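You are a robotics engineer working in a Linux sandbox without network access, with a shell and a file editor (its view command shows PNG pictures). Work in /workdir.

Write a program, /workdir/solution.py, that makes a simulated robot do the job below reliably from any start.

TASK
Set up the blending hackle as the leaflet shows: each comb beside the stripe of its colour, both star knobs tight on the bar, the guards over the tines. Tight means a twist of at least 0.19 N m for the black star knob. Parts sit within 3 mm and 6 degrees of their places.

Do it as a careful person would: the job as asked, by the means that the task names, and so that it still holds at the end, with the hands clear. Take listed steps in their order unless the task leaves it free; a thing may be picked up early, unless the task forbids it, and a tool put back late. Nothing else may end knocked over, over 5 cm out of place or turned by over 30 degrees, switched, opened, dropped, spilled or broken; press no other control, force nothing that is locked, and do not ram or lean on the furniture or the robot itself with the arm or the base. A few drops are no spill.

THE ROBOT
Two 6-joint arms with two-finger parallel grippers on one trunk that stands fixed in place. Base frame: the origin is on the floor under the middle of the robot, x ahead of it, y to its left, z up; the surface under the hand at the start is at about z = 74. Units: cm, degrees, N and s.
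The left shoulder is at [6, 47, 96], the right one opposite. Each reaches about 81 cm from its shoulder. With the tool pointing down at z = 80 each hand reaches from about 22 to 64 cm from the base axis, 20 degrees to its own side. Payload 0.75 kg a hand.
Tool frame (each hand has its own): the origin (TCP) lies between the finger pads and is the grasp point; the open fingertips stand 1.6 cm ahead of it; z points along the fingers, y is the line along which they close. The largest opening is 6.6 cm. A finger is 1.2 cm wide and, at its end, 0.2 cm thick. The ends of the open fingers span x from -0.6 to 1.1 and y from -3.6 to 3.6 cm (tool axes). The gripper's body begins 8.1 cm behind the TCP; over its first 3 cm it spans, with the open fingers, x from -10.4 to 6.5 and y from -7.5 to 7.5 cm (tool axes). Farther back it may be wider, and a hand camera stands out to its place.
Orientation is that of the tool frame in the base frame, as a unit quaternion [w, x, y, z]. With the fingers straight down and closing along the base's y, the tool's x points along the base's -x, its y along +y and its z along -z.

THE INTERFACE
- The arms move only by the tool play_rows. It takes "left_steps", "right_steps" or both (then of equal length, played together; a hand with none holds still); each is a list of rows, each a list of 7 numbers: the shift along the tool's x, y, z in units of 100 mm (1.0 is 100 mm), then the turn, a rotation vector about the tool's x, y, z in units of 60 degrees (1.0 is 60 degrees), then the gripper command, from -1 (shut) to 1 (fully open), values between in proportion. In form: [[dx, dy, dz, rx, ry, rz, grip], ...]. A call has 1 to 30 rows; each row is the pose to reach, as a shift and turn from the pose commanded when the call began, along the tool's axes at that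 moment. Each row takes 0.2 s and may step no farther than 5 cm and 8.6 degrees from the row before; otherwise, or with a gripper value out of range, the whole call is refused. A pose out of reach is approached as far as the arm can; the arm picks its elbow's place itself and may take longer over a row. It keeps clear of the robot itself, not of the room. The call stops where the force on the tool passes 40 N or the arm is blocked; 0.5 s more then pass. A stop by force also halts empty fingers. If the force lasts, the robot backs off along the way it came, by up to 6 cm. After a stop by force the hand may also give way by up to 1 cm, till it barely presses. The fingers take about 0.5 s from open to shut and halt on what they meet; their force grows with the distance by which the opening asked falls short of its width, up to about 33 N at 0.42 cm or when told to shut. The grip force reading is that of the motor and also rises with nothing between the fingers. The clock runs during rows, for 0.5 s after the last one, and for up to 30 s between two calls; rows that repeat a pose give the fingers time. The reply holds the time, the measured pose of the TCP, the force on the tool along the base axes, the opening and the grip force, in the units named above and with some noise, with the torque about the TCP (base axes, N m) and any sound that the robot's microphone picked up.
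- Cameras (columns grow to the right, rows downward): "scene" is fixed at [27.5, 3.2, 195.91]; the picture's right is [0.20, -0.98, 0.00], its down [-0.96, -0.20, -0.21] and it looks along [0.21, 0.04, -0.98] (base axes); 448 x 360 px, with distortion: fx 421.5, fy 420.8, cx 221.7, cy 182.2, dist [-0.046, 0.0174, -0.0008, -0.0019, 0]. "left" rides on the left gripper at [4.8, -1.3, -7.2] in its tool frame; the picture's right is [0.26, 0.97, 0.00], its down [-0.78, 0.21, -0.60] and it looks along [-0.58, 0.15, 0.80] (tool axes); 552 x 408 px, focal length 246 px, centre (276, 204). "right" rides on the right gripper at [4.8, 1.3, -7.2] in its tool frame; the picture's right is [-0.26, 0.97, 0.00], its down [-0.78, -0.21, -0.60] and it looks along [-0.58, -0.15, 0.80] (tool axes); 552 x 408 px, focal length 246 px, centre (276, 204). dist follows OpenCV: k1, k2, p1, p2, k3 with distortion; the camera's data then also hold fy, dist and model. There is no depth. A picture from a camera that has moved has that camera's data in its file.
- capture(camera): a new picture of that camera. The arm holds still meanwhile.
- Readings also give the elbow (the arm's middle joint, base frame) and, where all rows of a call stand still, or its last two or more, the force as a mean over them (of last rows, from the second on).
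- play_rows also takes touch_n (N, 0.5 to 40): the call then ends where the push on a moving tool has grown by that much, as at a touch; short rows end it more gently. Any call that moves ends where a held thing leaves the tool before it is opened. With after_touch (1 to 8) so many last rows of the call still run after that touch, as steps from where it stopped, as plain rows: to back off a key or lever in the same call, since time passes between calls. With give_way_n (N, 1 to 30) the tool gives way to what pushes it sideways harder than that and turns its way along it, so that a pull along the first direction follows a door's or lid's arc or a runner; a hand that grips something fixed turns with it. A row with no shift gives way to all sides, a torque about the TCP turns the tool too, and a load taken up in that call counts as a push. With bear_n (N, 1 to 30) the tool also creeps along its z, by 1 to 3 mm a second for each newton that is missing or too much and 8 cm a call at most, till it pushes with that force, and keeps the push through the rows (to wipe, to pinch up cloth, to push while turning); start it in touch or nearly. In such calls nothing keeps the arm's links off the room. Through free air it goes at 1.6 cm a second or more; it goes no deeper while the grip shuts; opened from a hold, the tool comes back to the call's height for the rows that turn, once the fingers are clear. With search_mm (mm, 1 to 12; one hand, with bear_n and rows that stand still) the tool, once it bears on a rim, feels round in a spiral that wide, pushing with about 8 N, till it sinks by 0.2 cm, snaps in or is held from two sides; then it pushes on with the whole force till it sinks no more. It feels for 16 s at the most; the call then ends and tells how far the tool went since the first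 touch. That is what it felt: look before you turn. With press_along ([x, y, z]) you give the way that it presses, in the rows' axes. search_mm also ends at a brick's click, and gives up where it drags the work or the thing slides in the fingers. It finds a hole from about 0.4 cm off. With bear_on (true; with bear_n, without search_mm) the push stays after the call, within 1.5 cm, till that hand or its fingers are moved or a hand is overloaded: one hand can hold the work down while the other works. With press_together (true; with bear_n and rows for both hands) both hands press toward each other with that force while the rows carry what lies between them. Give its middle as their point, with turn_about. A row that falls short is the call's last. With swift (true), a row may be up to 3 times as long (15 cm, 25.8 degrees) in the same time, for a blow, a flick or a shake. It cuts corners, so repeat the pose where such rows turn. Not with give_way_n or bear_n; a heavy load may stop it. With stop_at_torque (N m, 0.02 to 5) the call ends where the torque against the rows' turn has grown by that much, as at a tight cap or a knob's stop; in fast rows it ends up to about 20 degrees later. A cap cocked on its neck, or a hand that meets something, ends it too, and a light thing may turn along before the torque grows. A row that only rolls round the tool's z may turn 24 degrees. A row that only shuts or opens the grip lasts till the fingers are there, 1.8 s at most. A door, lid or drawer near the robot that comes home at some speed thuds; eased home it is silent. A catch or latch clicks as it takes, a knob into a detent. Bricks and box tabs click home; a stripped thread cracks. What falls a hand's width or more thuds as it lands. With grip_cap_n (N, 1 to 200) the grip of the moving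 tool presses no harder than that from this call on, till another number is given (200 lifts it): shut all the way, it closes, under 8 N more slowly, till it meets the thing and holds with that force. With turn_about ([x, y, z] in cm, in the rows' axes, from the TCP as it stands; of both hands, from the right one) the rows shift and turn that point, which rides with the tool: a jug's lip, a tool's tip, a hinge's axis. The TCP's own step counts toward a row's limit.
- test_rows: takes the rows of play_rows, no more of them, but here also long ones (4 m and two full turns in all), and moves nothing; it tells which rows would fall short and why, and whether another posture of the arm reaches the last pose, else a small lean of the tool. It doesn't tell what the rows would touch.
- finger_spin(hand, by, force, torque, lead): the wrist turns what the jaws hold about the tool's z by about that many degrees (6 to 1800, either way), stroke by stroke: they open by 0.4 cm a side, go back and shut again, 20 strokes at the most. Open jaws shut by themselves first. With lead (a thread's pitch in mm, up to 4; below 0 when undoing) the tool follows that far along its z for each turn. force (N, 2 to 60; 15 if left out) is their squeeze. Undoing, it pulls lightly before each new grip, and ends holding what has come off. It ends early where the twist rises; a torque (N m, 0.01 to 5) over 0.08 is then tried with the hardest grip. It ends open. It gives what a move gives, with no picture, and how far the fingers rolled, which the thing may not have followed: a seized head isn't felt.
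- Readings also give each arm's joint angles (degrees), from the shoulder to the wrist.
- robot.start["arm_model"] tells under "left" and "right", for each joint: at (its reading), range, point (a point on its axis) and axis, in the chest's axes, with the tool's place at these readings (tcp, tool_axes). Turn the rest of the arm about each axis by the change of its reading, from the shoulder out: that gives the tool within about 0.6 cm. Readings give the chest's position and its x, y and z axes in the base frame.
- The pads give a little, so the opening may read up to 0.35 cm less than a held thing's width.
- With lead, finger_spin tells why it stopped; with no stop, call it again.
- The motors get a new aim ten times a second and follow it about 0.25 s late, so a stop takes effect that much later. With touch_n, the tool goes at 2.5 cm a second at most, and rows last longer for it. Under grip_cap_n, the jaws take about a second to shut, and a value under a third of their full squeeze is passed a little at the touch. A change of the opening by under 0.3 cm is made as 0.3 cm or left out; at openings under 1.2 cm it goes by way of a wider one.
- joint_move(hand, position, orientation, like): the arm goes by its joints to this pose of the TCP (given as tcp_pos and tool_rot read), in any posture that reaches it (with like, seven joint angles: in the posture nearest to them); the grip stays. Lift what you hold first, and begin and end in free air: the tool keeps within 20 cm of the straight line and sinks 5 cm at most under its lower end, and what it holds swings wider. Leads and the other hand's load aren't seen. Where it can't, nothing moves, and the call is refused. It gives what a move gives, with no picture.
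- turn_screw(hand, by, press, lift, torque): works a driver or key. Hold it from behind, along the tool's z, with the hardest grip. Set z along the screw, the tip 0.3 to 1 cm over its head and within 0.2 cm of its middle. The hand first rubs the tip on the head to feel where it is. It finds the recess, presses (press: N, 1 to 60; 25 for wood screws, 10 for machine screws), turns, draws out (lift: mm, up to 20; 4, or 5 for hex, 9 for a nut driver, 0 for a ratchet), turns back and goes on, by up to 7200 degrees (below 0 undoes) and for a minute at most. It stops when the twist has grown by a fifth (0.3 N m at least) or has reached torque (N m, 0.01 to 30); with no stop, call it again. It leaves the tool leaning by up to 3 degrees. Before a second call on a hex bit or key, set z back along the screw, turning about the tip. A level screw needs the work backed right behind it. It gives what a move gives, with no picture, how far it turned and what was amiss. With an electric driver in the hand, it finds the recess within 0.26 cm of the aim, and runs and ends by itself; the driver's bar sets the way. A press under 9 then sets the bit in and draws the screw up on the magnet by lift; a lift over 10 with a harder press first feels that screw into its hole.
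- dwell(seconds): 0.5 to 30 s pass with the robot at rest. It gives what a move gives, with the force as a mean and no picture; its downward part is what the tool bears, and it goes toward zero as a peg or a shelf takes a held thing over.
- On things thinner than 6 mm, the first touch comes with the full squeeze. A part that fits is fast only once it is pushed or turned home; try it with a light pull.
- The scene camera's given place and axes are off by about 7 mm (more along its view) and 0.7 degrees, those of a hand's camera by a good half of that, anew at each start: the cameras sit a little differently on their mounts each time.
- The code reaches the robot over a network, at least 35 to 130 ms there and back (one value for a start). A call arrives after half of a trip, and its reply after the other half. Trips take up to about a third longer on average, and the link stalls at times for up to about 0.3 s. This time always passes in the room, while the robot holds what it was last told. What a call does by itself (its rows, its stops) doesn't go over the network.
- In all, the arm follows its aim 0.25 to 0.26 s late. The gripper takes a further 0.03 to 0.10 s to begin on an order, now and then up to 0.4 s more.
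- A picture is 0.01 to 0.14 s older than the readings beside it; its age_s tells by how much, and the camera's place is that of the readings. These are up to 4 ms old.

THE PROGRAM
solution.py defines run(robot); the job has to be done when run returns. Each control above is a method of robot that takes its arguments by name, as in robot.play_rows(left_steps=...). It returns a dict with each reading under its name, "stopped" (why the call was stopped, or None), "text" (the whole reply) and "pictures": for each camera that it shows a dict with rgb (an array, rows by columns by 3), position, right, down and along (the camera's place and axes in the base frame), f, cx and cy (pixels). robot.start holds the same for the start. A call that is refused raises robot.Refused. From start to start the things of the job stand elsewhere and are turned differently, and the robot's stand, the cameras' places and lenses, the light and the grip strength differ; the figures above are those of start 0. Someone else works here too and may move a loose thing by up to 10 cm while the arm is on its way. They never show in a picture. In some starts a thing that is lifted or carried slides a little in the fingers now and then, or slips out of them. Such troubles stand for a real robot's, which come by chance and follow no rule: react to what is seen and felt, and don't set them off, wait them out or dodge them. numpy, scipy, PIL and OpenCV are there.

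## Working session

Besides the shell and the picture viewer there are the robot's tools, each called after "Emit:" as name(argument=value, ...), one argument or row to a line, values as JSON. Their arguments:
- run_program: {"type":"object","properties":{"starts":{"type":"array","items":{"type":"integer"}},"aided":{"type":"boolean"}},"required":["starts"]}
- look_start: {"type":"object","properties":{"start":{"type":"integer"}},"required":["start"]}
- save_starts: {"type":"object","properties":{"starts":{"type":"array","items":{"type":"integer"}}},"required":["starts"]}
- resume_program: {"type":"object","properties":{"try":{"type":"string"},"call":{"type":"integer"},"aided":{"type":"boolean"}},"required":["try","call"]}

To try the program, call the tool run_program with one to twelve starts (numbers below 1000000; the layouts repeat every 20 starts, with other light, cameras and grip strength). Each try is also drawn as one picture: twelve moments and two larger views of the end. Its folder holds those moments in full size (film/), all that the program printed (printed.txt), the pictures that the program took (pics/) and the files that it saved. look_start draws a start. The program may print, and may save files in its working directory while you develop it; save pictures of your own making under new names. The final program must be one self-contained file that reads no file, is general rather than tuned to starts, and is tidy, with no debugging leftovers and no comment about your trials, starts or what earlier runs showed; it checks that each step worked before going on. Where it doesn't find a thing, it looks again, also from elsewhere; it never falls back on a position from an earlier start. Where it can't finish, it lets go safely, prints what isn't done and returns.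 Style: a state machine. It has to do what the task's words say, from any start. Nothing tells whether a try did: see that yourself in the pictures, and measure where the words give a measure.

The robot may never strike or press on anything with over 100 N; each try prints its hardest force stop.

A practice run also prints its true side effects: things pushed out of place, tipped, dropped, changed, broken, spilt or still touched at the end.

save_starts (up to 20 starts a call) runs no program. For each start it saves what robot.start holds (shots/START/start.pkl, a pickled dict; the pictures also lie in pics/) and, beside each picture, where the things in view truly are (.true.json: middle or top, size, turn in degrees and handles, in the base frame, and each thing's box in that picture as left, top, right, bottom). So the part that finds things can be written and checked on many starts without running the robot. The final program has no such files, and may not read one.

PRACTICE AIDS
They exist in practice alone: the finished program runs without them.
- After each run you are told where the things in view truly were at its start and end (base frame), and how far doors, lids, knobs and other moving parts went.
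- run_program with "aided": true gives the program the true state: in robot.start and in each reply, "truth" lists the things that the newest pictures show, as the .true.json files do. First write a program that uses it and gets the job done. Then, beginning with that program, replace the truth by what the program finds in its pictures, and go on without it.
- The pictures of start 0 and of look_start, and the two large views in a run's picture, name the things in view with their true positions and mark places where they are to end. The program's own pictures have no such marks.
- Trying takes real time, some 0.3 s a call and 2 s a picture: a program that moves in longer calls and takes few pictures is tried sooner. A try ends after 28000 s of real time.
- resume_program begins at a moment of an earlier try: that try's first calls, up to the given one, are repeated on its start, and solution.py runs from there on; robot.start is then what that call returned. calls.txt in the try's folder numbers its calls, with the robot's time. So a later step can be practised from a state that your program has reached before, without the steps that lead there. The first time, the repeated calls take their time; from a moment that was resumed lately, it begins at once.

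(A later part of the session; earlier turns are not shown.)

```bash
cd /workdir && ls && wc -l src/*.py && cat build.sh && cat src/40_parts.py
```

```text
__pycache__
build.sh
dev
pics
runs
shots
solution.py
src
src_v1
src_v2
src_v3
src_v4
src_v5
src_v6
src_v6b
start0
tmp
   125 src/10_geometry.py
   291 src/20_vision.py
   398 src/30_arm.py
   421 src/40_parts.py
   192 src/50_room.py
    92 src/60_tow.py
   422 src/70_hands.py
   448 src/90_job.py
  2389 total
#!/bin/bash
# build.sh final | dev [python lines put before the hooks]
cd /workdir
case "$1" in
 final) cat src/[0-9]*.py > solution.py;;
 dev) { cat src/[0-9]*.py; echo; echo "$2"; cat dev/hooks.py; } > solution.py;;
esac
python -m py_compile solution.py

# ------------------------------------------------------------------ the parts

RED_CHANNEL, GREEN_CHANNEL = np.array([1.0, 0, 0]), np.array([0, 1.0, 0])
WARM = np.array([1.0, 0, -1.0])

# The block's frame: origin in the middle of its top, x along it, the blue stripe towards +y.
BLOCK_TOP, BLOCK_LENGTH, BLOCK_WIDTH = 77.6, 29.0, 9.6
POCKET_X, POCKET_Y, POCKET_DEPTH = (-6.75, -2.25, 2.25, 6.75), 1.7, 1.2
STUD_X, STUD_TOP, STRIPE_Y = 12.2, 2.1, 3.76
BLOCK_ROWS = [(0, 0, BLOCK_LENGTH, BLOCK_WIDTH, RED_CHANNEL, 1), (0, STRIPE_Y, 17.56, 0.88, RED_CHANNEL, -1),
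              (0, -STRIPE_Y, 17.56, 0.88, GREEN_CHANNEL, -1),
              *[(x, POCKET_Y, 4.1, 1.91, RED_CHANNEL, -1) for x in POCKET_X],
              *[(x, -POCKET_Y, 4.1, 1.91, GREEN_CHANNEL, -1) for x in POCKET_X]]
STRIPES = {"blue": box(17.56, 0.88, -0.01, 0.01, y=STRIPE_Y), "red": box(17.56, 0.88, -0.01, 0.01, y=-STRIPE_Y)}
WOOD = box(BLOCK_LENGTH, BLOCK_WIDTH, -2.65, 0)
TRAY_TOP, TRAY_FLOOR, TRAY_SIZE, TRAY_RIM = 75.3, 74.6, np.array([33.9, 26.0]), 0.52


def block_model(eye):
    sides = outline_rows([WOOD], eye, WARM)
    return np.vstack([sides[sides[:, 2] < -0.1], *(rectangle_rows(x, y, 0, length, width, colour, eye, sign)
                                                   for x, y, length, width, colour, sign in BLOCK_ROWS)])


def tray_model(eye):
    (length, width), rim = TRAY_SIZE, TRAY_RIM
    outer = outline_rows([box(length, width, TABLE - TRAY_TOP, 0)], eye, WARM)
    rows = [outer]
    for axis, side in itertools.product((0, 1), (1, -1)):
        inward, half = -side * np.eye(3)[axis], np.r_[TRAY_SIZE / 2 - rim, 0]
        middle, along = -inward * half, np.eye(3)[1 - axis] * half
        middle[2] = TRAY_FLOOR - TRAY_TOP if inward @ (eye - middle) > 0 else 0
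        rows.append(edge_rows(middle - along, middle + along, inward, WARM, eye))
    return np.vstack(rows)


def search_block(views):
    plan = Plan((16, -36), (78, 32), 0.4)
    top = [(0, 0, BLOCK_LENGTH, BLOCK_WIDTH, 1.0), (0, STRIPE_Y, 18, 0.9, -1), (0, -STRIPE_Y, 18, 0.9, -1)]
    around = [(0, 0, BLOCK_LENGTH + 6, BLOCK_WIDTH + 6, 1.0), (0, 0, BLOCK_LENGTH, BLOCK_WIDTH, -1.0)]
    layers = [(plan.layer(views, "wood", BLOCK_TOP), top), (plan.layer(views, "table", BLOCK_TOP), around),
              (plan.layer(views, "blue", BLOCK_TOP), [(0, STRIPE_Y, 18, 0.9, 4)]),
              (plan.layer(views, "red", BLOCK_TOP), [(0, -STRIPE_Y, 18, 0.9, 4)])]
    return [flat(x, y, BLOCK_TOP, yaw) for _, x, y, yaw in plan.search(layers, np.arange(-180, 180, 4), 3)]


def with_blue_left(view, block):
    """The block's pose, turned round if its bluer stripe lies on the wrong side."""
    warmth = []
    for y in (STRIPE_Y, -STRIPE_Y):
        points = apply(block, np.linspace((-8, y, 0), (8, y, 0), 33))
        colours = view.sample(view.rgb, view.project(points))[view.shows(points)] + 8
        warmth.append(np.log(colours[:, 0] / colours[:, 2]).mean() if len(colours) else 0.4)
    return block if warmth[0] < warmth[1] else block @ turn(z=180)


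def search_tray(views, side):
    plan = Plan((15, side * 35 - 35), (85, side * 35 + 35), 0.4)
    length, width = TRAY_SIZE
    rim = [(0, 0, length + 0.6, width + 0.6, 2), (0, 0, length - 1.8, width - 1.8, -2)]
    inner = [(0, 0, length - 2, width - 2, 1), (0, 0, length - 7, width - 7, -1)]
    outer = [(0, 0, length + 6, width + 6, 1), (0, 0, length + 1, width + 1, -1)]
    layers = [(plan.layer(views, shade, TRAY_TOP), shape) for shade, shape in
              (("wood", rim), ("grey", inner), ("table", outer))]
    score, x, y, yaw = plan.search(layers, np.arange(-24, 25, 2))[0]
    return score, flat(x, y, TRAY_TOP, yaw)


# A comb's frame: origin between the tines where the fingertips take it, x along the row of tines.
COMB_GRIP, COMB_HEIGHT = 6.7, 9.2
COMB_COLOURS = {"blue": np.array([0.5, -1.5, 1.0]), "red": np.array([0.8, -1.6, 0.8])}
TIPPED = [shift(z=0.45 - COMB_GRIP) @ turn(y=angle) @ shift(z=COMB_GRIP) for angle in (13, -13)]  # one end on a rim
COMB_CORE = [box(3.76, 1.56, 0.12 - COMB_GRIP, 1.1 - COMB_GRIP), box(3.76, 0.66, 1.09 - COMB_GRIP, 3.1 - COMB_GRIP)]
COMB_SUNK = [box(3.8, 1.6, 1.1 - COMB_GRIP, 1.15 - COMB_GRIP), box(3.82, 0.62, 1.14 - COMB_GRIP, 3.2 - COMB_GRIP)]
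COMB_BODIES = [box(4.05, 0.95, 1.2 - COMB_GRIP, 3.25 - COMB_GRIP), box(4.05, 1.85, -COMB_GRIP, 1.25 - COMB_GRIP),
               box(3.7, 0.32, 3.25 - COMB_GRIP, COMB_HEIGHT - COMB_GRIP)]


def comb_model(colour, core=COMB_CORE):
    def model(eye):
        rows = outline_rows(core, eye, COMB_COLOURS[colour], rounding=0.12, spacing=0.007)
        enter, leave = COMB_BODIES[2].pierce(eye, rows[:, :3])
        return rows[enter > leave]
    return model


def comb_search(colour):
    def search(views, low, high):
        plan = Plan(low, high, 0.2)
        layer = plan.layer(views, colour, TRAY_FLOOR + 0.3, TRAY_FLOOR + 1.4, TRAY_FLOOR + 2.5, unseen=-1)
        shape = [(0, 0, 4, 0.9, 1.0), (0, 0, 4.8, 2.2, -0.15)]
        return [flat(x, y, TRAY_FLOOR + COMB_GRIP, yaw)
                for score, x, y, yaw in plan.search([(layer, shape)], np.arange(0, 180, 10), 6, (3, 2)) if score > -0.3]
    return search


# The frames of the bar, a guard and a knob: origin in the middle of the top, x along the part or through a lobe.
BAR_LENGTH, BAR_WIDTH, BAR_HEIGHT = 27.2, 2.3, 1.2
GUARD_LENGTH, GUARD_WIDTH, GUARD_HEIGHT = 19.2, 1.6, 2.6
GUARD_SLOT = (18.4, 0.8)
GUARD_ROOF, GUARD_WEIGHT = 0.7, 1.7  # how far under its top the slot ends, and its weight acts
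KNOB_RADIUS, KNOB_HEIGHT = 1.343, 1.8
BAR_BODIES, BAR_CORE = [box(BAR_LENGTH, BAR_WIDTH, -BAR_HEIGHT, 0)], [box(27.14, 2.24, -1.15, 0)]
GUARD_BODIES = [box(GUARD_LENGTH, GUARD_WIDTH, -GUARD_HEIGHT, 0)]
SIDEWAYS_BODIES = [box(GUARD_LENGTH, GUARD_HEIGHT, -GUARD_WIDTH, 0)]
KNOB_BODIES = [Convex(np.vstack([ring(KNOB_RADIUS, z, 6, phase) for z in (-1.09, -0.08) for phase in (6.2, -6.2)]
                                + [ring(1.23, 0, 12, 15)])), prism(0.68, -KNOB_HEIGHT, -1.08, 12)]


def bar_model(eye):
    holes = [circle_rows(x, 0.39, GREY, eye, False) for x in (STUD_X, -STUD_X)]
    return np.vstack([outline_rows(BAR_CORE, eye, GREY, False), crease_rows(BAR_CORE, eye, GREY), *holes])


def guard_model(eye, bodies=GUARD_BODIES):
    return np.vstack([outline_rows(bodies, eye, GREY, False), crease_rows(bodies, eye, GREY)])


def sideways_model(eye):
    return guard_model(eye, SIDEWAYS_BODIES)


def upturned_model(eye):
    return np.vstack([guard_model(eye), rectangle_rows(0, 0, 0, *GUARD_SLOT, GREY, eye, -1)])


def hanging_guard_model(eye):
    """The lower edges are easily mistaken for others, and are left out. The ends, which show the roll, count twice."""
    rows = guard_model(eye)
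    ends = np.abs(rows[:, 0]) > GUARD_LENGTH / 2 - 0.01
    return np.vstack([rows[ends], rows[ends | (rows[:, 2] > -0.01)]])


def knob_model(eye):
    rows = [outline_rows(KNOB_BODIES, eye, -GREY, spacing=0.007)]
    if unit(eye)[2] > 0.2:
        rows.append(circle_rows(0, 0.338, -GREY, eye))
    return np.vstack(rows)


def disc(radius):
    return cv2.getStructuringElement(cv2.MORPH_ELLIPSE, (2 * int(radius) + 1,) * 2)


def search_bar(views, low, high):
    plan = Plan(low, high, 0.3)
    light, wood, table = (plan.layer(views, shade, TABLE + 2) for shade in ("light", "wood", "table"))
    ridge = np.sqrt(cv2.morphologyEx(light, cv2.MORPH_TOPHAT, disc(2.4 / plan.cell))) - np.maximum(wood, table) / 2
    strip = [(0, 0, BAR_LENGTH, BAR_WIDTH, 1.3), (0, 0, BAR_LENGTH + 4, BAR_WIDTH + 1.5, -0.3)]
    return [flat(x, y, TABLE + 2, yaw) for _, x, y, yaw in plan.search([(ridge, strip)], np.arange(0, 180, 3), 5)]


def search_guards(views, low, high):
    plan = Plan(low, high, 0.25)
    wood = plan.layer(views, "wood", TRAY_TOP + 0.6, TRAY_TOP + 1.5, unseen=-1)
    light = plan.layer(views, "light", TRAY_TOP + 2, unseen=-1)
    ridge = np.sqrt(cv2.morphologyEx(light, cv2.MORPH_TOPHAT, disc(2 / plan.cell))) + 0.3 * wood
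    strip = [(0, 0, GUARD_LENGTH, GUARD_WIDTH, 2), (0, 0, GUARD_LENGTH + 3, GUARD_WIDTH + 1.8, -0.8)]
    return [flat(x, y, TRAY_TOP + GUARD_HEIGHT, yaw)
            for _, x, y, yaw in plan.search([(ridge, strip)], np.arange(0, 180, 3), 6, (9, 2))]


def search_knobs(views, low, high):
    """Spots from which it gets lighter in all directions."""
    plan, spots = Plan(low, high, 0.2), 0
    for view in views:
        light = np.log(cv2.GaussianBlur(plan.layer([view], "light", TRAY_FLOOR + 1.3), (0, 0), 1) + 1.4)
        light[plan.layer([view], "free", TRAY_FLOOR + 1.3) < 0.5] = np.nan
        rises = [np.subtract(*(ndimage.shift(light, radius * way, order=0, cval=np.nan) for radius in (1.9, 0.9)))
                 for way in ring(1 / plan.cell, 0, 12)[:, :2]]
        near = 1 / (1 + (np.linalg.norm(plan.grid - view.eye[:2], axis=2) / 30) ** 4)
        spots = spots + near * np.maximum(np.clip(np.nan_to_num(rises) / 0.2, -1, 1).mean(0), 0) ** 3
    return [flat(x, y, TRAY_FLOOR + KNOB_HEIGHT, 0)
            for score, x, y, _ in plan.search([(spots, [(0, 0, 0.6, 0.6, 1)])], [0], 4) if score > 0.35]


def search_border(views, low, high, axis):
    """Where the table begins, going along a base axis."""
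    plan = Plan(low, high, 0.25)
    table = np.sum([np.clip(plan.layer([view], "table", TABLE), -0.3, 1) for view in views], (0, 2 - axis))
    rise = np.convolve(table, np.repeat([1, -1], 8), "same")
    return low[axis] + plan.cell * (7.5 + rise[8:-8].argmax())


def level(pose):
    return flat(*pose[:3, 3], yaw_of(pose))


def toppled(pose):
    return tilt_of(pose) > 25


class Kind:
    """A sort of thing: its shape, how it is found and fitted in pictures, and how the fingers take it.

    variants are other first guesses for a fit; width is what the shut fingers read on it, depth how far
    under its origin their lowest corners go, and play how much it shifts in them as they shut."""

    symmetry = 180  # the turn about its upright that leaves it the same
    turns = (0, 180)  # the turns about its upright from which the fingers take it
    spare = 1.4  # how much wider than it the fingers open to let go
    falls = ()  # the turns that take it from upright to the ways in which it lies once it has toppled
    sure_far = sure_near = 0.55  # the share of its edges that has to be found, in a survey and from before it

    def __init__(self, name, colour, bodies, model, search=None, variants=(), width=0.0, depth=0.0, play=()):
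        self.name, self.colour, self.bodies, self.model, self.search = name, colour, bodies, model, search
        self.variants, self.width, self.depth, self.play = [np.eye(4), *variants], width, depth, play
        self.seated_model, self.forms = model, [self]
        self.skin = np.vstack([np.linspace(a, b, int(np.linalg.norm(b - a) / 0.7) + 2)
                               for body in bodies for a, b, _, _ in body.edges])
        self.size, self.height = np.ptp(self.skin, axis=0), -self.skin[:, 2].min()
        self.middle = bodies[0].corners.mean(0)
        self.opening, self.release = width + 1.4, width + self.spare

    def fills(self, width):
        """Whether shut fingers that read this width may have it between them."""
        return max(self.width - 0.35, 0.05) < width < self.width + 0.35

    def bottom(self, pose):
        return apply(pose, self.skin)[:, 2].min()

    def lying(self, pose, fall):
        """Its pose on the same spot of the same ground, turned from upright by the fall."""
        result = shift(*apply(pose, self.middle)) @ fall @ shift(*-self.middle)
        return shift(z=self.bottom(pose) - self.bottom(result)) @ result

    def grasps(self, lean, x=0.0, depth=None):
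        """Tool poses in the thing's frame."""
        z = 0.55 * np.sin(np.radians(lean)) - (depth or self.depth)
        return [turn(z=angle) @ hand_pose((x, 0, z), 0, lean) for angle in self.turns]

    def righting_grasps(self, pose):
        """For a toppled thing: tool poses in its frame that close along the axis about which it fell."""
        upward, tilt = np.degrees(np.arctan2(pose[2, 1], pose[2, 0])), tilt_of(pose)
        return [shift(*self.middle) @ turn(z=upward) @ turn(y=tilt - lean) @ hand_pose((0, 0, -0.4), heading)
                for heading, most in ((0, LEANS[1]), (180, -LEANS[0])) for lean in np.linspace(0, min(most, tilt), 5)]

    def squared(self, hold):
        """A pose in the tool's frame after the flat pads have shut on the thing and set it straight."""
        tips = TIPS[:3, 3]
        pinched = apply(inverse(hold), tips) * [1, 0, 1] if self.symmetry == 180 else self.middle
        up = unit(hold[:3, 2] * [1, 0, 1])
        along = unit(np.cross(hold[:3, 1] * (1 if self.symmetry < 180 else [0, 1, 0]), up))
        result = frame(np.c_[along, np.cross(up, along), up], apply(hold, pinched) * [1, 0, 1])
        return result @ shift(*-pinched)

    def tint(self, view, pose, screens=()):
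        """From -1 to 1: how well the picture has this kind's colour where the pose puts it."""
        inside = view.cover([(pose, self.bodies[:1])]) & (view.shade("free") > 0) & ~view.cover(screens)
        return view.shade(self.colour)[inside].mean() if inside.any() else -0.5

    def fit(self, view, guess, reaches, screens=(), variants=None):
        """Fits a loose thing of this kind near the guess. Edges round another colour don't count."""
        sigma = [1.5, 1.5, 0.7, 3, 3, min(20, 120 / self.size[0])]
        guesses = [guess @ variant for variant in self.variants[:variants]]
        fit = best_fit([view], self.model, guesses, sigma, reaches, screens, 0.9)
        if self.tint(view, fit.pose, screens) < -0.7:
            fit.share = 0.0
        fit.kind = self
        return fit

    def reconsider(self, view, fit, guess, screens):
        """The fit, or a better one if the thing has fallen over."""
        return fit

    def vantages(self, place, arm):
        """Poses from which the hand may look at it in this place, each with its merit."""
        foot, heading = apply(place, self.middle), yaw_of(arm.pose @ DOWN)
        return [(flat(*foot, heading + swing) @ hand_pose((-back, side, 0), 0, 10), 1 - abs(swing) / 200)
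                for swing, back, side in itertools.product((0, 40, -40, 80, -80), (3, 10), (-7, 0, 7))]

    def fit_seated(self, view, place, screens):
        return fit_pose([view], self.seated_model, place, [0.05, 0.05, 0.05, 0.3, 0.3, 0.5], (3, 2, 1.5), screens)


class KnobKind(Kind):
    symmetry, turns = 60, range(0, 360, 15)
    falls = [turn(z=bearing) @ turn(y=tilt) @ turn(z=bearing) for tilt in (47, 90) for bearing in range(0, 360, 30)]
    falls += [turn(y=180)]

    def reconsider(self, view, fit, guess, screens):
        near, falls = fit.pose if fit.share > 0.3 else guess, [np.eye(4), *self.falls] * (fit.share < 0.85)
        return max([fit, *(self.fit(view, self.lying(near, fall), WIDE, screens, 2) for fall in falls)], key=Fit.worth)

    def fit_seated(self, view, place, screens):
        """It may be turned any way, and be anywhere on its thread."""
        guesses = [place @ shift(z=z) @ turn(z=angle) for z in (0, 0.4, -0.4) for angle in (0, 20, 40)]
        return best_fit([view], self.model, guesses, [0.1, 0.1, 0.2, 1, 1, 20], NEAR, screens, 0.75)


class GuardForm(Kind):
    """A guard with one of its faces up: its top or, after a fall, its slot or a side. Its frame is on that face."""

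    spare, sure_far, sure_near = 0.8, 0.9, 0.78
    SLOPES = [(1, 1), (2.4, 2.4), (1, 4), (4, 1), (4.5, 4.5), (1, 7), (7, 1), (12, 12)]  # how high over the table its two ends may lie

    def __init__(self, name, bodies, model, width, depth):
        super().__init__(name, "wood", bodies, model, search_guards, LENGTHWISE, width, depth, (0.3, 0.05, 0.3, 0.5, 3, 1.5))

    def rolled(self, angle, form):
        """The frame of another form, turned by this angle about its length, in its own frame."""
        return shift(*self.middle) @ turn(x=angle) @ shift(*-form.middle)

    def along(self, view, pose, heights):
        """Its pose with the ends at these heights, on the line that the given pose has in the picture."""
        a, b = (view.on_level(view.project(apply(pose, [x, 0, -1])), TABLE + z) for x, z in zip((-9, 9), heights))
        x, y, z = unit(b - a)
        return flat(*(a + b) / 2, np.degrees(np.arctan2(y, x))) @ turn(y=-np.degrees(np.arcsin(z))) @ shift(*-self.middle)

    @staticmethod
    def fit_fallen(view, guess, screens=()):
        """The best fit of any form, at any slope, along the line that the guess has in the picture."""
        best = Fit(guess, 0, 0, None)
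        for roll in (0, 25, -25):
            for heights, form in itertools.product(GuardForm.SLOPES, GUARD.forms):
                fit = form.fit(view, form.along(view, guess, heights) @ form.rolled(roll, form), WIDEST, screens)
                if fit.worth() > best.worth() and form.bottom(fit.pose) > TABLE - 1.2:
                    best = fit
            if not 0.65 < best.share < 0.92:
                break
        return best

    def reconsider(self, view, fit, guess, screens):
        """If it has a narrow face up, that is either its top or its slot."""
        if fit.share < 0.9:
            fallen = self.fit_fallen(view, fit.pose if fit.share > 0.5 else guess, screens)
            fit = fallen if fallen.worth() > 1.15 * fit.worth() else fit
        others = [] if fit.kind is SIDEWAYS else [form for form in (GUARD, UPTURNED) if form is not fit.kind]
        return max([fit, *(form.fit(view, fit.pose, NEAR[1:], screens, 1) for form in others)], key=Fit.worth)


class GuardKind(GuardForm):
    """The upright guard. It hangs on the tips of the tines, and rolls till its weight is under them."""

    def __init__(self):
        super().__init__("guard", GUARD_BODIES, guard_model, 1.5, 1.9)
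        self.seated_model = hanging_guard_model

    @staticmethod
    def facing(pose, arm):
        """The same pose with its x pointing away from the arm's shoulder."""
        return pose @ turn(z=180 * (apply(inverse(pose), arm.shoulder)[0] > 0))

    @staticmethod
    def plumb(pose):
        """Where it would hang level on the tines that it hangs on in this pose."""
        return level(pose @ shift(z=-GUARD_WEIGHT)) @ shift(z=GUARD_WEIGHT)

    def vantages(self, place, arm):
        return [(self.facing(place, arm) @ hand_pose((-back, side, 0), 0, 12), 1 / (back - 10 + abs(side)))
                for back, side in itertools.product((11, 14), (0, 6.5, -6.5))]

    def fit_seated(self, view, place, screens):
        """Bare tines and the things under them have some of the same edges, so most have to be found."""
        guesses = [place @ shift(z=-GUARD_WEIGHT) @ turn(x=roll) @ shift(z=GUARD_WEIGHT) for roll in (0, 5, -5, 10, -10)]
        fit = best_fit([view], self.seated_model, guesses, [0.3, 0.3, 0.05, 5, 0.5, 1], WIDE[1:], screens, 1)
        fit.share *= fit.share > 0.7
        return fit

    def follow(self, view, pose, screens):
        """Its pose as a view from right over it has it. Such a view shows where its top is, but not its roll."""
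        guesses = [pose @ shift(y=y) for y in (0, 0.25, -0.25)]
        fit = best_fit([view], self.seated_model, guesses, [0.1, 0.4, 0.15, 0.05, 0.3, 1], WIDE[1:], screens, 1)
        if fit.share < 0.45:
            raise Trouble("the guard is not where it was")
        return fit.pose


class CombKind(Kind):
    def __init__(self, colour):
        super().__init__(colour + " comb", colour, COMB_BODIES, comb_model(colour), comb_search(colour),
                         [turn(z=25), turn(z=-25), *TIPPED], 0.17, 0.2, (0.12, 0.07, 0.12, 0.7, 1.5, 1))
        self.seated_model = comb_model(colour, COMB_SUNK)

    def fit_seated(self, view, place, screens):
        """An empty pocket has much the same edges, so the colour counts too."""
        fit = super().fit_seated(view, place, screens)
        fit.share *= self.tint(view, fit.pose, screens) > -0.4
        return fit


BLOCK = Kind("block", "wood", [box(BLOCK_LENGTH, BLOCK_WIDTH, TABLE - BLOCK_TOP, -0.02)], block_model)
TRAY = Kind("tray", "grey", [box(*TRAY_SIZE, TABLE - TRAY_TOP, 0)], tray_model)
BLUE_COMB, RED_COMB = CombKind("blue"), CombKind("red")
LENGTHWISE = [shift(x) for x in (0.8, -0.8, 2.2, -2.2)]
BAR = Kind("bar", "grey", BAR_BODIES, bar_model, search_bar, LENGTHWISE, 2.26, 1.25, (0.3, 0.5, 0.5, 2, 3, 3))
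GUARD = GuardKind()
UPTURNED = GuardForm("upturned guard", GUARD_BODIES, upturned_model, 1.5, 1.9)
SIDEWAYS = GuardForm("guard on its side", SIDEWAYS_BODIES, sideways_model, 2.5, 1.4)
GUARD.forms = UPTURNED.forms = SIDEWAYS.forms = [GUARD, UPTURNED, SIDEWAYS]
KNOB = KnobKind("knob", "black", KNOB_BODIES, knob_model, search_knobs,
                [turn(z=20), turn(z=40), *(turn(z=72 * k) @ shift(x=0.8) for k in range(5))], 2.5, 1.6,
                (0.3, 0.3, 0.15, 3, 3, 15))

# Where the parts belong, in the block's frame and in the leaflet's order.
TINE_TOP = COMB_HEIGHT - POCKET_DEPTH
SEATS = {BLUE_COMB: [shift(x, POCKET_Y, COMB_GRIP - POCKET_DEPTH) for x in POCKET_X],
         RED_COMB: [shift(x, -POCKET_Y, COMB_GRIP - POCKET_DEPTH) for x in POCKET_X],
         BAR: [shift(z=BAR_HEIGHT)],
         KNOB: [shift(x, 0, BAR_HEIGHT + KNOB_HEIGHT) for x in (STUD_X, -STUD_X)],
         GUARD: [shift(0, y, TINE_TOP + GUARD_ROOF) for y in (POCKET_Y, -POCKET_Y)]}


class Part:
    """A part with its pose: in the base frame while it is loose, in the block's frame once it is fitted."""

    def __init__(self, kind, pose):
        self.kind, self.pose = kind, pose
        self.tries = 0  # how often a guard was adjusted
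        self.leads = {1: -0.04, -1: -0.04}  # how far past its place it is best pushed, to either side

    def overlaps(self, other):
        """Whether two sightings are of the same part. Long parts may lie across each other."""
        middle = apply(inverse(other.pose) @ self.pose, [self.kind.skin.mean(0)])
        across = self.kind.size[0] > 10 and abs(self.pose[:3, 0] @ other.pose[:3, 0]) < 0.9
        return not across and any(body.distance(middle)[0] < 0.8 for body in other.kind.bodies)

    def on_block(self):
        """Whether a loose part rests as high as it only can on the block."""
        return self.kind.bottom(self.pose) > BLOCK_TOP - POCKET_DEPTH - 0.3
```

```bash
cd /workdir && cat src/50_room.py
```

```text
# ------------------------------------------------------------------ what is where

WORK_DEPTH = 35.0  # things are put no farther than this behind the table's edge
STAND = np.linspace((20, -70, 83.5), (20, 70, 83.5), 141)  # the front edge of the robot's own stand, with a margin
GROUND = Plan((10, -80), (90, 70), 0.25)
LOOKOUTS = [((29, 35, 106), 0, 10), ((42, 52, 104), -90, 0), ((42, 35, 104), -90, 0), ((38, 17, 104), -90, 5)]


def lookout(arm, number, survey=0):
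    """Where a hand looks from; each further survey does so from somewhere else."""
    point, heading, lean = LOOKOUTS[number]
    swing = np.sin(2.0 * survey)
    point = np.add(point, [4 * swing, 3 * np.sin(3.7 * survey), -3 * abs(swing)])
    return hand_pose(point * [1, arm.side, 1], (heading + 12 * swing) * arm.side, lean)


class Room:
    """The table and the things on it, as the hand cameras have shown them."""

    def __init__(self, robot):
        self.arms = self.left, self.right = Arm(robot, "left"), Arm(robot, "right")
        self.calibration = Calibration(self.arms)
        self.edge = self.wall = None  # the table's front edge, and its right end
        self.block = self.bare = None
        self.surveys = 0
        self.trays, self.loose, self.fitted = {}, [], []

    @property
    def front(self):
        """Where the table begins to be of use: at its edge, or clear of the robot's stand."""
        return max(self.edge, STAND[0, 0] + 3.5)

    def things(self, but=()):
        """Pose and kind of all that rests on the table, leaving out the given parts and kinds."""
        found = [(pose, TRAY, None) for pose in self.trays.values()] + [(p.pose, p.kind, p) for p in self.loose]
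        if self.block is not None:
            found += [(self.block, BLOCK, None)] + [(self.block @ p.pose, p.kind, p) for p in self.fitted]
        return [(pose, kind) for pose, kind, part in found if kind not in but and (part is None or part not in but)]

    def screens(self, but=()):
        held = [(arm.pose @ arm.hold, arm.part.kind) for arm in self.arms if arm.part and arm.part not in but]
        return [(pose, kind.bodies) for pose, kind in self.things([TRAY, *but]) + held]

    def obstacles(self, but=()):
        return np.vstack([STAND, *(apply(pose, kind.skin) for pose, kind in self.things(but))])

    def in_tray(self, pose):
        return any((np.abs(apply(inverse(tray), pose[:3, 3])[:2]) < TRAY_SIZE / 2).all() for tray in self.trays.values())

    def open_ground(self, but=(), bare=False):
        """A function that tells how far level points, given as complex numbers, lie from the things.

        With bare, all that was not seen to be the table's bare top counts as a thing too."""
        free = self.bare.copy() if bare else np.ones_like(self.bare)
        for pose, kind in self.things(but):
            GROUND.paint(free, apply(pose, kind.skin), 0)
        gaps = GROUND.cell * np.subtract(*(cv2.distanceTransform(mask, cv2.DIST_L2, 5) for mask in (free, 1 - free)))
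        return lambda points: gaps[GROUND.cells(points.real, points.imag)]

    def free_spots(self, kind, wish):
        """Costs and poses in which a part can stand free on the table; the roomiest and nearest to the wish first."""
        steps, half = np.arange(-30.0, 31.0), (kind.size[0] - kind.size[1]) / 2
        offsets, gap, spots = np.add.outer(steps, 1j * steps).ravel(), self.open_ground(bare=True), {}
        centres = complex(*wish[:2, 3]) + offsets
        for yaw in yaw_of(wish) + np.array([0, 8, -8, 16, -16]):
            spine = np.linspace(-half, half, 2 + int(2 * half)) * np.exp(1j * np.radians(yaw))
            room = gap(centres[:, None] + spine).min(1) - kind.size[1] / 2
            costs = np.abs(offsets) + 0.15 * abs(yaw - yaw_of(wish)) + 6 * np.maximum(2.0 - room, 0)
            for k in np.flatnonzero((room >= 0.4) & (centres.real > STAND[0, 0] + 8)):
                cell = np.round(offsets[k] / 2.5)
                spots[cell] = min(spots.get(cell, (np.inf,)), (costs[k], centres[k].real, centres[k].imag, yaw))
        return [(cost, flat(x, y, TABLE + kind.height, yaw)) for cost, x, y, yaw in sorted(spots.values())]

    def see_block(self, view):
        """Finds the block in the view. Gives its pose as this view has it, or None."""
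        screens, fit = self.screens([BLOCK]), None
        if self.block is not None:
            fit = fit_pose([view], block_model, self.block, [1, 1, 0.5, 2, 2, 3], NEAR, screens)
            if fit.share < 0.75:
                fit = fit_pose([view], block_model, self.block, [2, 2, 1, 3, 3, 5], (16, *WIDE), screens)
        searched = fit is None or fit.share < 0.7
        if searched:
            fit = best_fit([view], block_model, search_block([view]), [3, 3, 1.5, 4, 4, 8], WIDE)
            fit = fit_pose([view], block_model, with_blue_left(view, fit.pose), [1, 1, 1, 3, 3, 3], NEAR, screens)
        if fit.share < 0.7 or fit.count < (40 if searched else 12):
            return None
        if "block" not in self.calibration.marks:
            self.calibration.add("block", flat(*fit.pose[:2, 3], BLOCK_TOP, yaw_of(fit.pose)))
        self.calibration.loosen("block", 0.03, 0.07)
        seen = self.calibration.update("block", view, fit)
        self.block = self.calibration.place("block")
        return fit_pose([view], block_model, seen, [0.5, 0.5, 0.2, 0.2, 0.2, 1], (2, 1.5),
                        self.screens([BLOCK]), self.block).pose

    def see_tray(self, view, side):
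        name, sigma, fit = f"tray {side}", [3, 3, 1.5, 3, 3, 5], None
        if side in self.trays:
            fit = fit_pose([view], tray_model, self.trays[side], sigma, WIDE)
        if fit is None or fit.share < 0.6:
            fit = fit_pose([view], tray_model, search_tray([view], side)[1], sigma, WIDE)
        if fit.share > 0.6 and fit.count > 40:
            if side not in self.trays:
                self.calibration.add(name, flat(*fit.pose[:2, 3], TRAY_TOP, yaw_of(fit.pose)))
            self.calibration.update(name, view, fit)
            self.trays[side] = self.calibration.place(name)

    def look_round(self):
        """Looks over the whole table from both sides, finds the block and the trays anew and gives the views."""
        views = []
        for number in range(len(LOOKOUTS)):
            last = number == len(LOOKOUTS) - 1
            for arms in ([[arm] for arm in self.arms] if last else [self.arms]):
                drive({arm: arm.route([lookout(arm, number, self.surveys)], straight=False) for arm in arms})
                for arm in arms:
                    views.append(arm.view())
                    if number == 0 and self.edge is None:
                        arm.balance(views[-1])
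                    if not last:
                        self.see_tray(views[-1], arm.side)
                    if number > 0:
                        self.see_block(views[-1])
                    if last:
                        arm.go(lookout(arm, number - 1), straight=False)
        self.surveys += 1
        if self.block is None:
            raise Trouble("the block is not to be seen")
        self.trays = {side: self.calibration.place(f"tray {side}") for side in self.trays}
        for view in views:
            view.move_to(view.arm.pose_at(view.angles) @ view.arm.mount)
        self.edge = self.edge or search_border(views, (12, -45), (48, 45), 0)
        self.wall = self.wall or search_border(views, (self.edge + 2, -82), (self.edge + 36, -54), 1)
        return views

    def take_stock(self, views):
        """Finds the bare ground and the loose parts in the views."""
        known, self.loose = self.loose, []
        for view in views:
            view.hide(self.screens())
        self.bare = (GROUND.layer(views, "table", TABLE, unseen=-1) > -0.3).astype(np.uint8)
        GROUND.paint(self.bare, apply(self.block, box(BLOCK_LENGTH + 4, BLOCK_WIDTH + 4, 0, 1).corners), 1)
        self.bare = cv2.morphologyEx(self.bare, cv2.MORPH_CLOSE, disc(1 / GROUND.cell))
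        self.bare[GROUND.grid[..., 0] < self.edge + 0.5] = 0
        for kind in (BLUE_COMB, RED_COMB, BAR, GUARD, KNOB):
            hints = [part.pose for part in known if part.kind in kind.forms]
            for spot in [self.spot, self.spot_fallen] if kind is GUARD else [self.spot]:
                wanted = len(self.empty_seats(kind)) - len(self.parts(kind))
                if wanted > 0:
                    guesses = [*hints, *kind.search(views, (self.edge + 0.5, -66), (self.edge + 46, 58))]
                    parts = spot(kind, views, guesses)[:wanted]
                    self.loose += parts
                    for view in views:
                        view.hide([(part.pose, part.kind.bodies) for part in parts])

    @staticmethod
    def best_views(kind, views, pose):
        points = apply(pose, kind.model(np.array([0.0, 10.0, 30.0]))[:, :3])
        return sorted(views, key=lambda view: -view.shows(points).mean() / np.linalg.norm(view.eye - pose[:3, 3]))[:3]

    def spot(self, kind, views, guesses):
        """The loose parts of a kind that these views show near the guesses, the surest first."""
        fits = [max((kind.fit(view, guess, NEAR) for view in self.best_views(kind, views, guess)), key=Fit.worth)
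                for guess in guesses]
        parts = []
        for fit in sorted(fits, key=Fit.worth, reverse=True):
            part = Part(kind, fit.pose if kind.falls and toppled(fit.pose) else level(fit.pose))
            if fit.share > kind.sure_far and fit.count > 12 and not any(part.overlaps(other) for other in parts):
                parts.append(part)
        return parts

    def spot_fallen(self, kind, views, guesses):
        """At most one guard that may lie any way. Much fits in one view, so the other views have to bear it out."""
        scores = []
        for guess in guesses:
            for fit in (kind.fit_fallen(view, guess) for view in self.best_views(kind, views, guess)):
                if fit.share > 0.7 and fit.count > 40:
                    witnesses, model = self.best_views(fit.kind, views, fit.pose), fit.kind.model
                    part = Part(fit.kind, fit_pose(witnesses, model, fit.pose, [2, 2, 2, 6, 8, 6], WIDE).pose)
                    shares = [fit_pose([view], model, part.pose, [0.2] * 3 + [1] * 3).share for view in witnesses]
                    scores += [(np.mean(shares), part)] * (not any(part.overlaps(other) for other in self.parts(kind)))
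        score, part = max(scores, key=lambda score: score[0], default=(0, None))
        return [part] * int(score > 0.7)

    def parts(self, kind):
        return [part for part in self.loose if part.kind in kind.forms]

    def sitter(self, kind, seat):
        return next((part for part in self.fitted if part.kind is kind and apart(seat, part.pose) < 1), None)

    def empty_seats(self, kind):
        return [seat for seat in SEATS[kind] if not self.sitter(kind, seat)]
```

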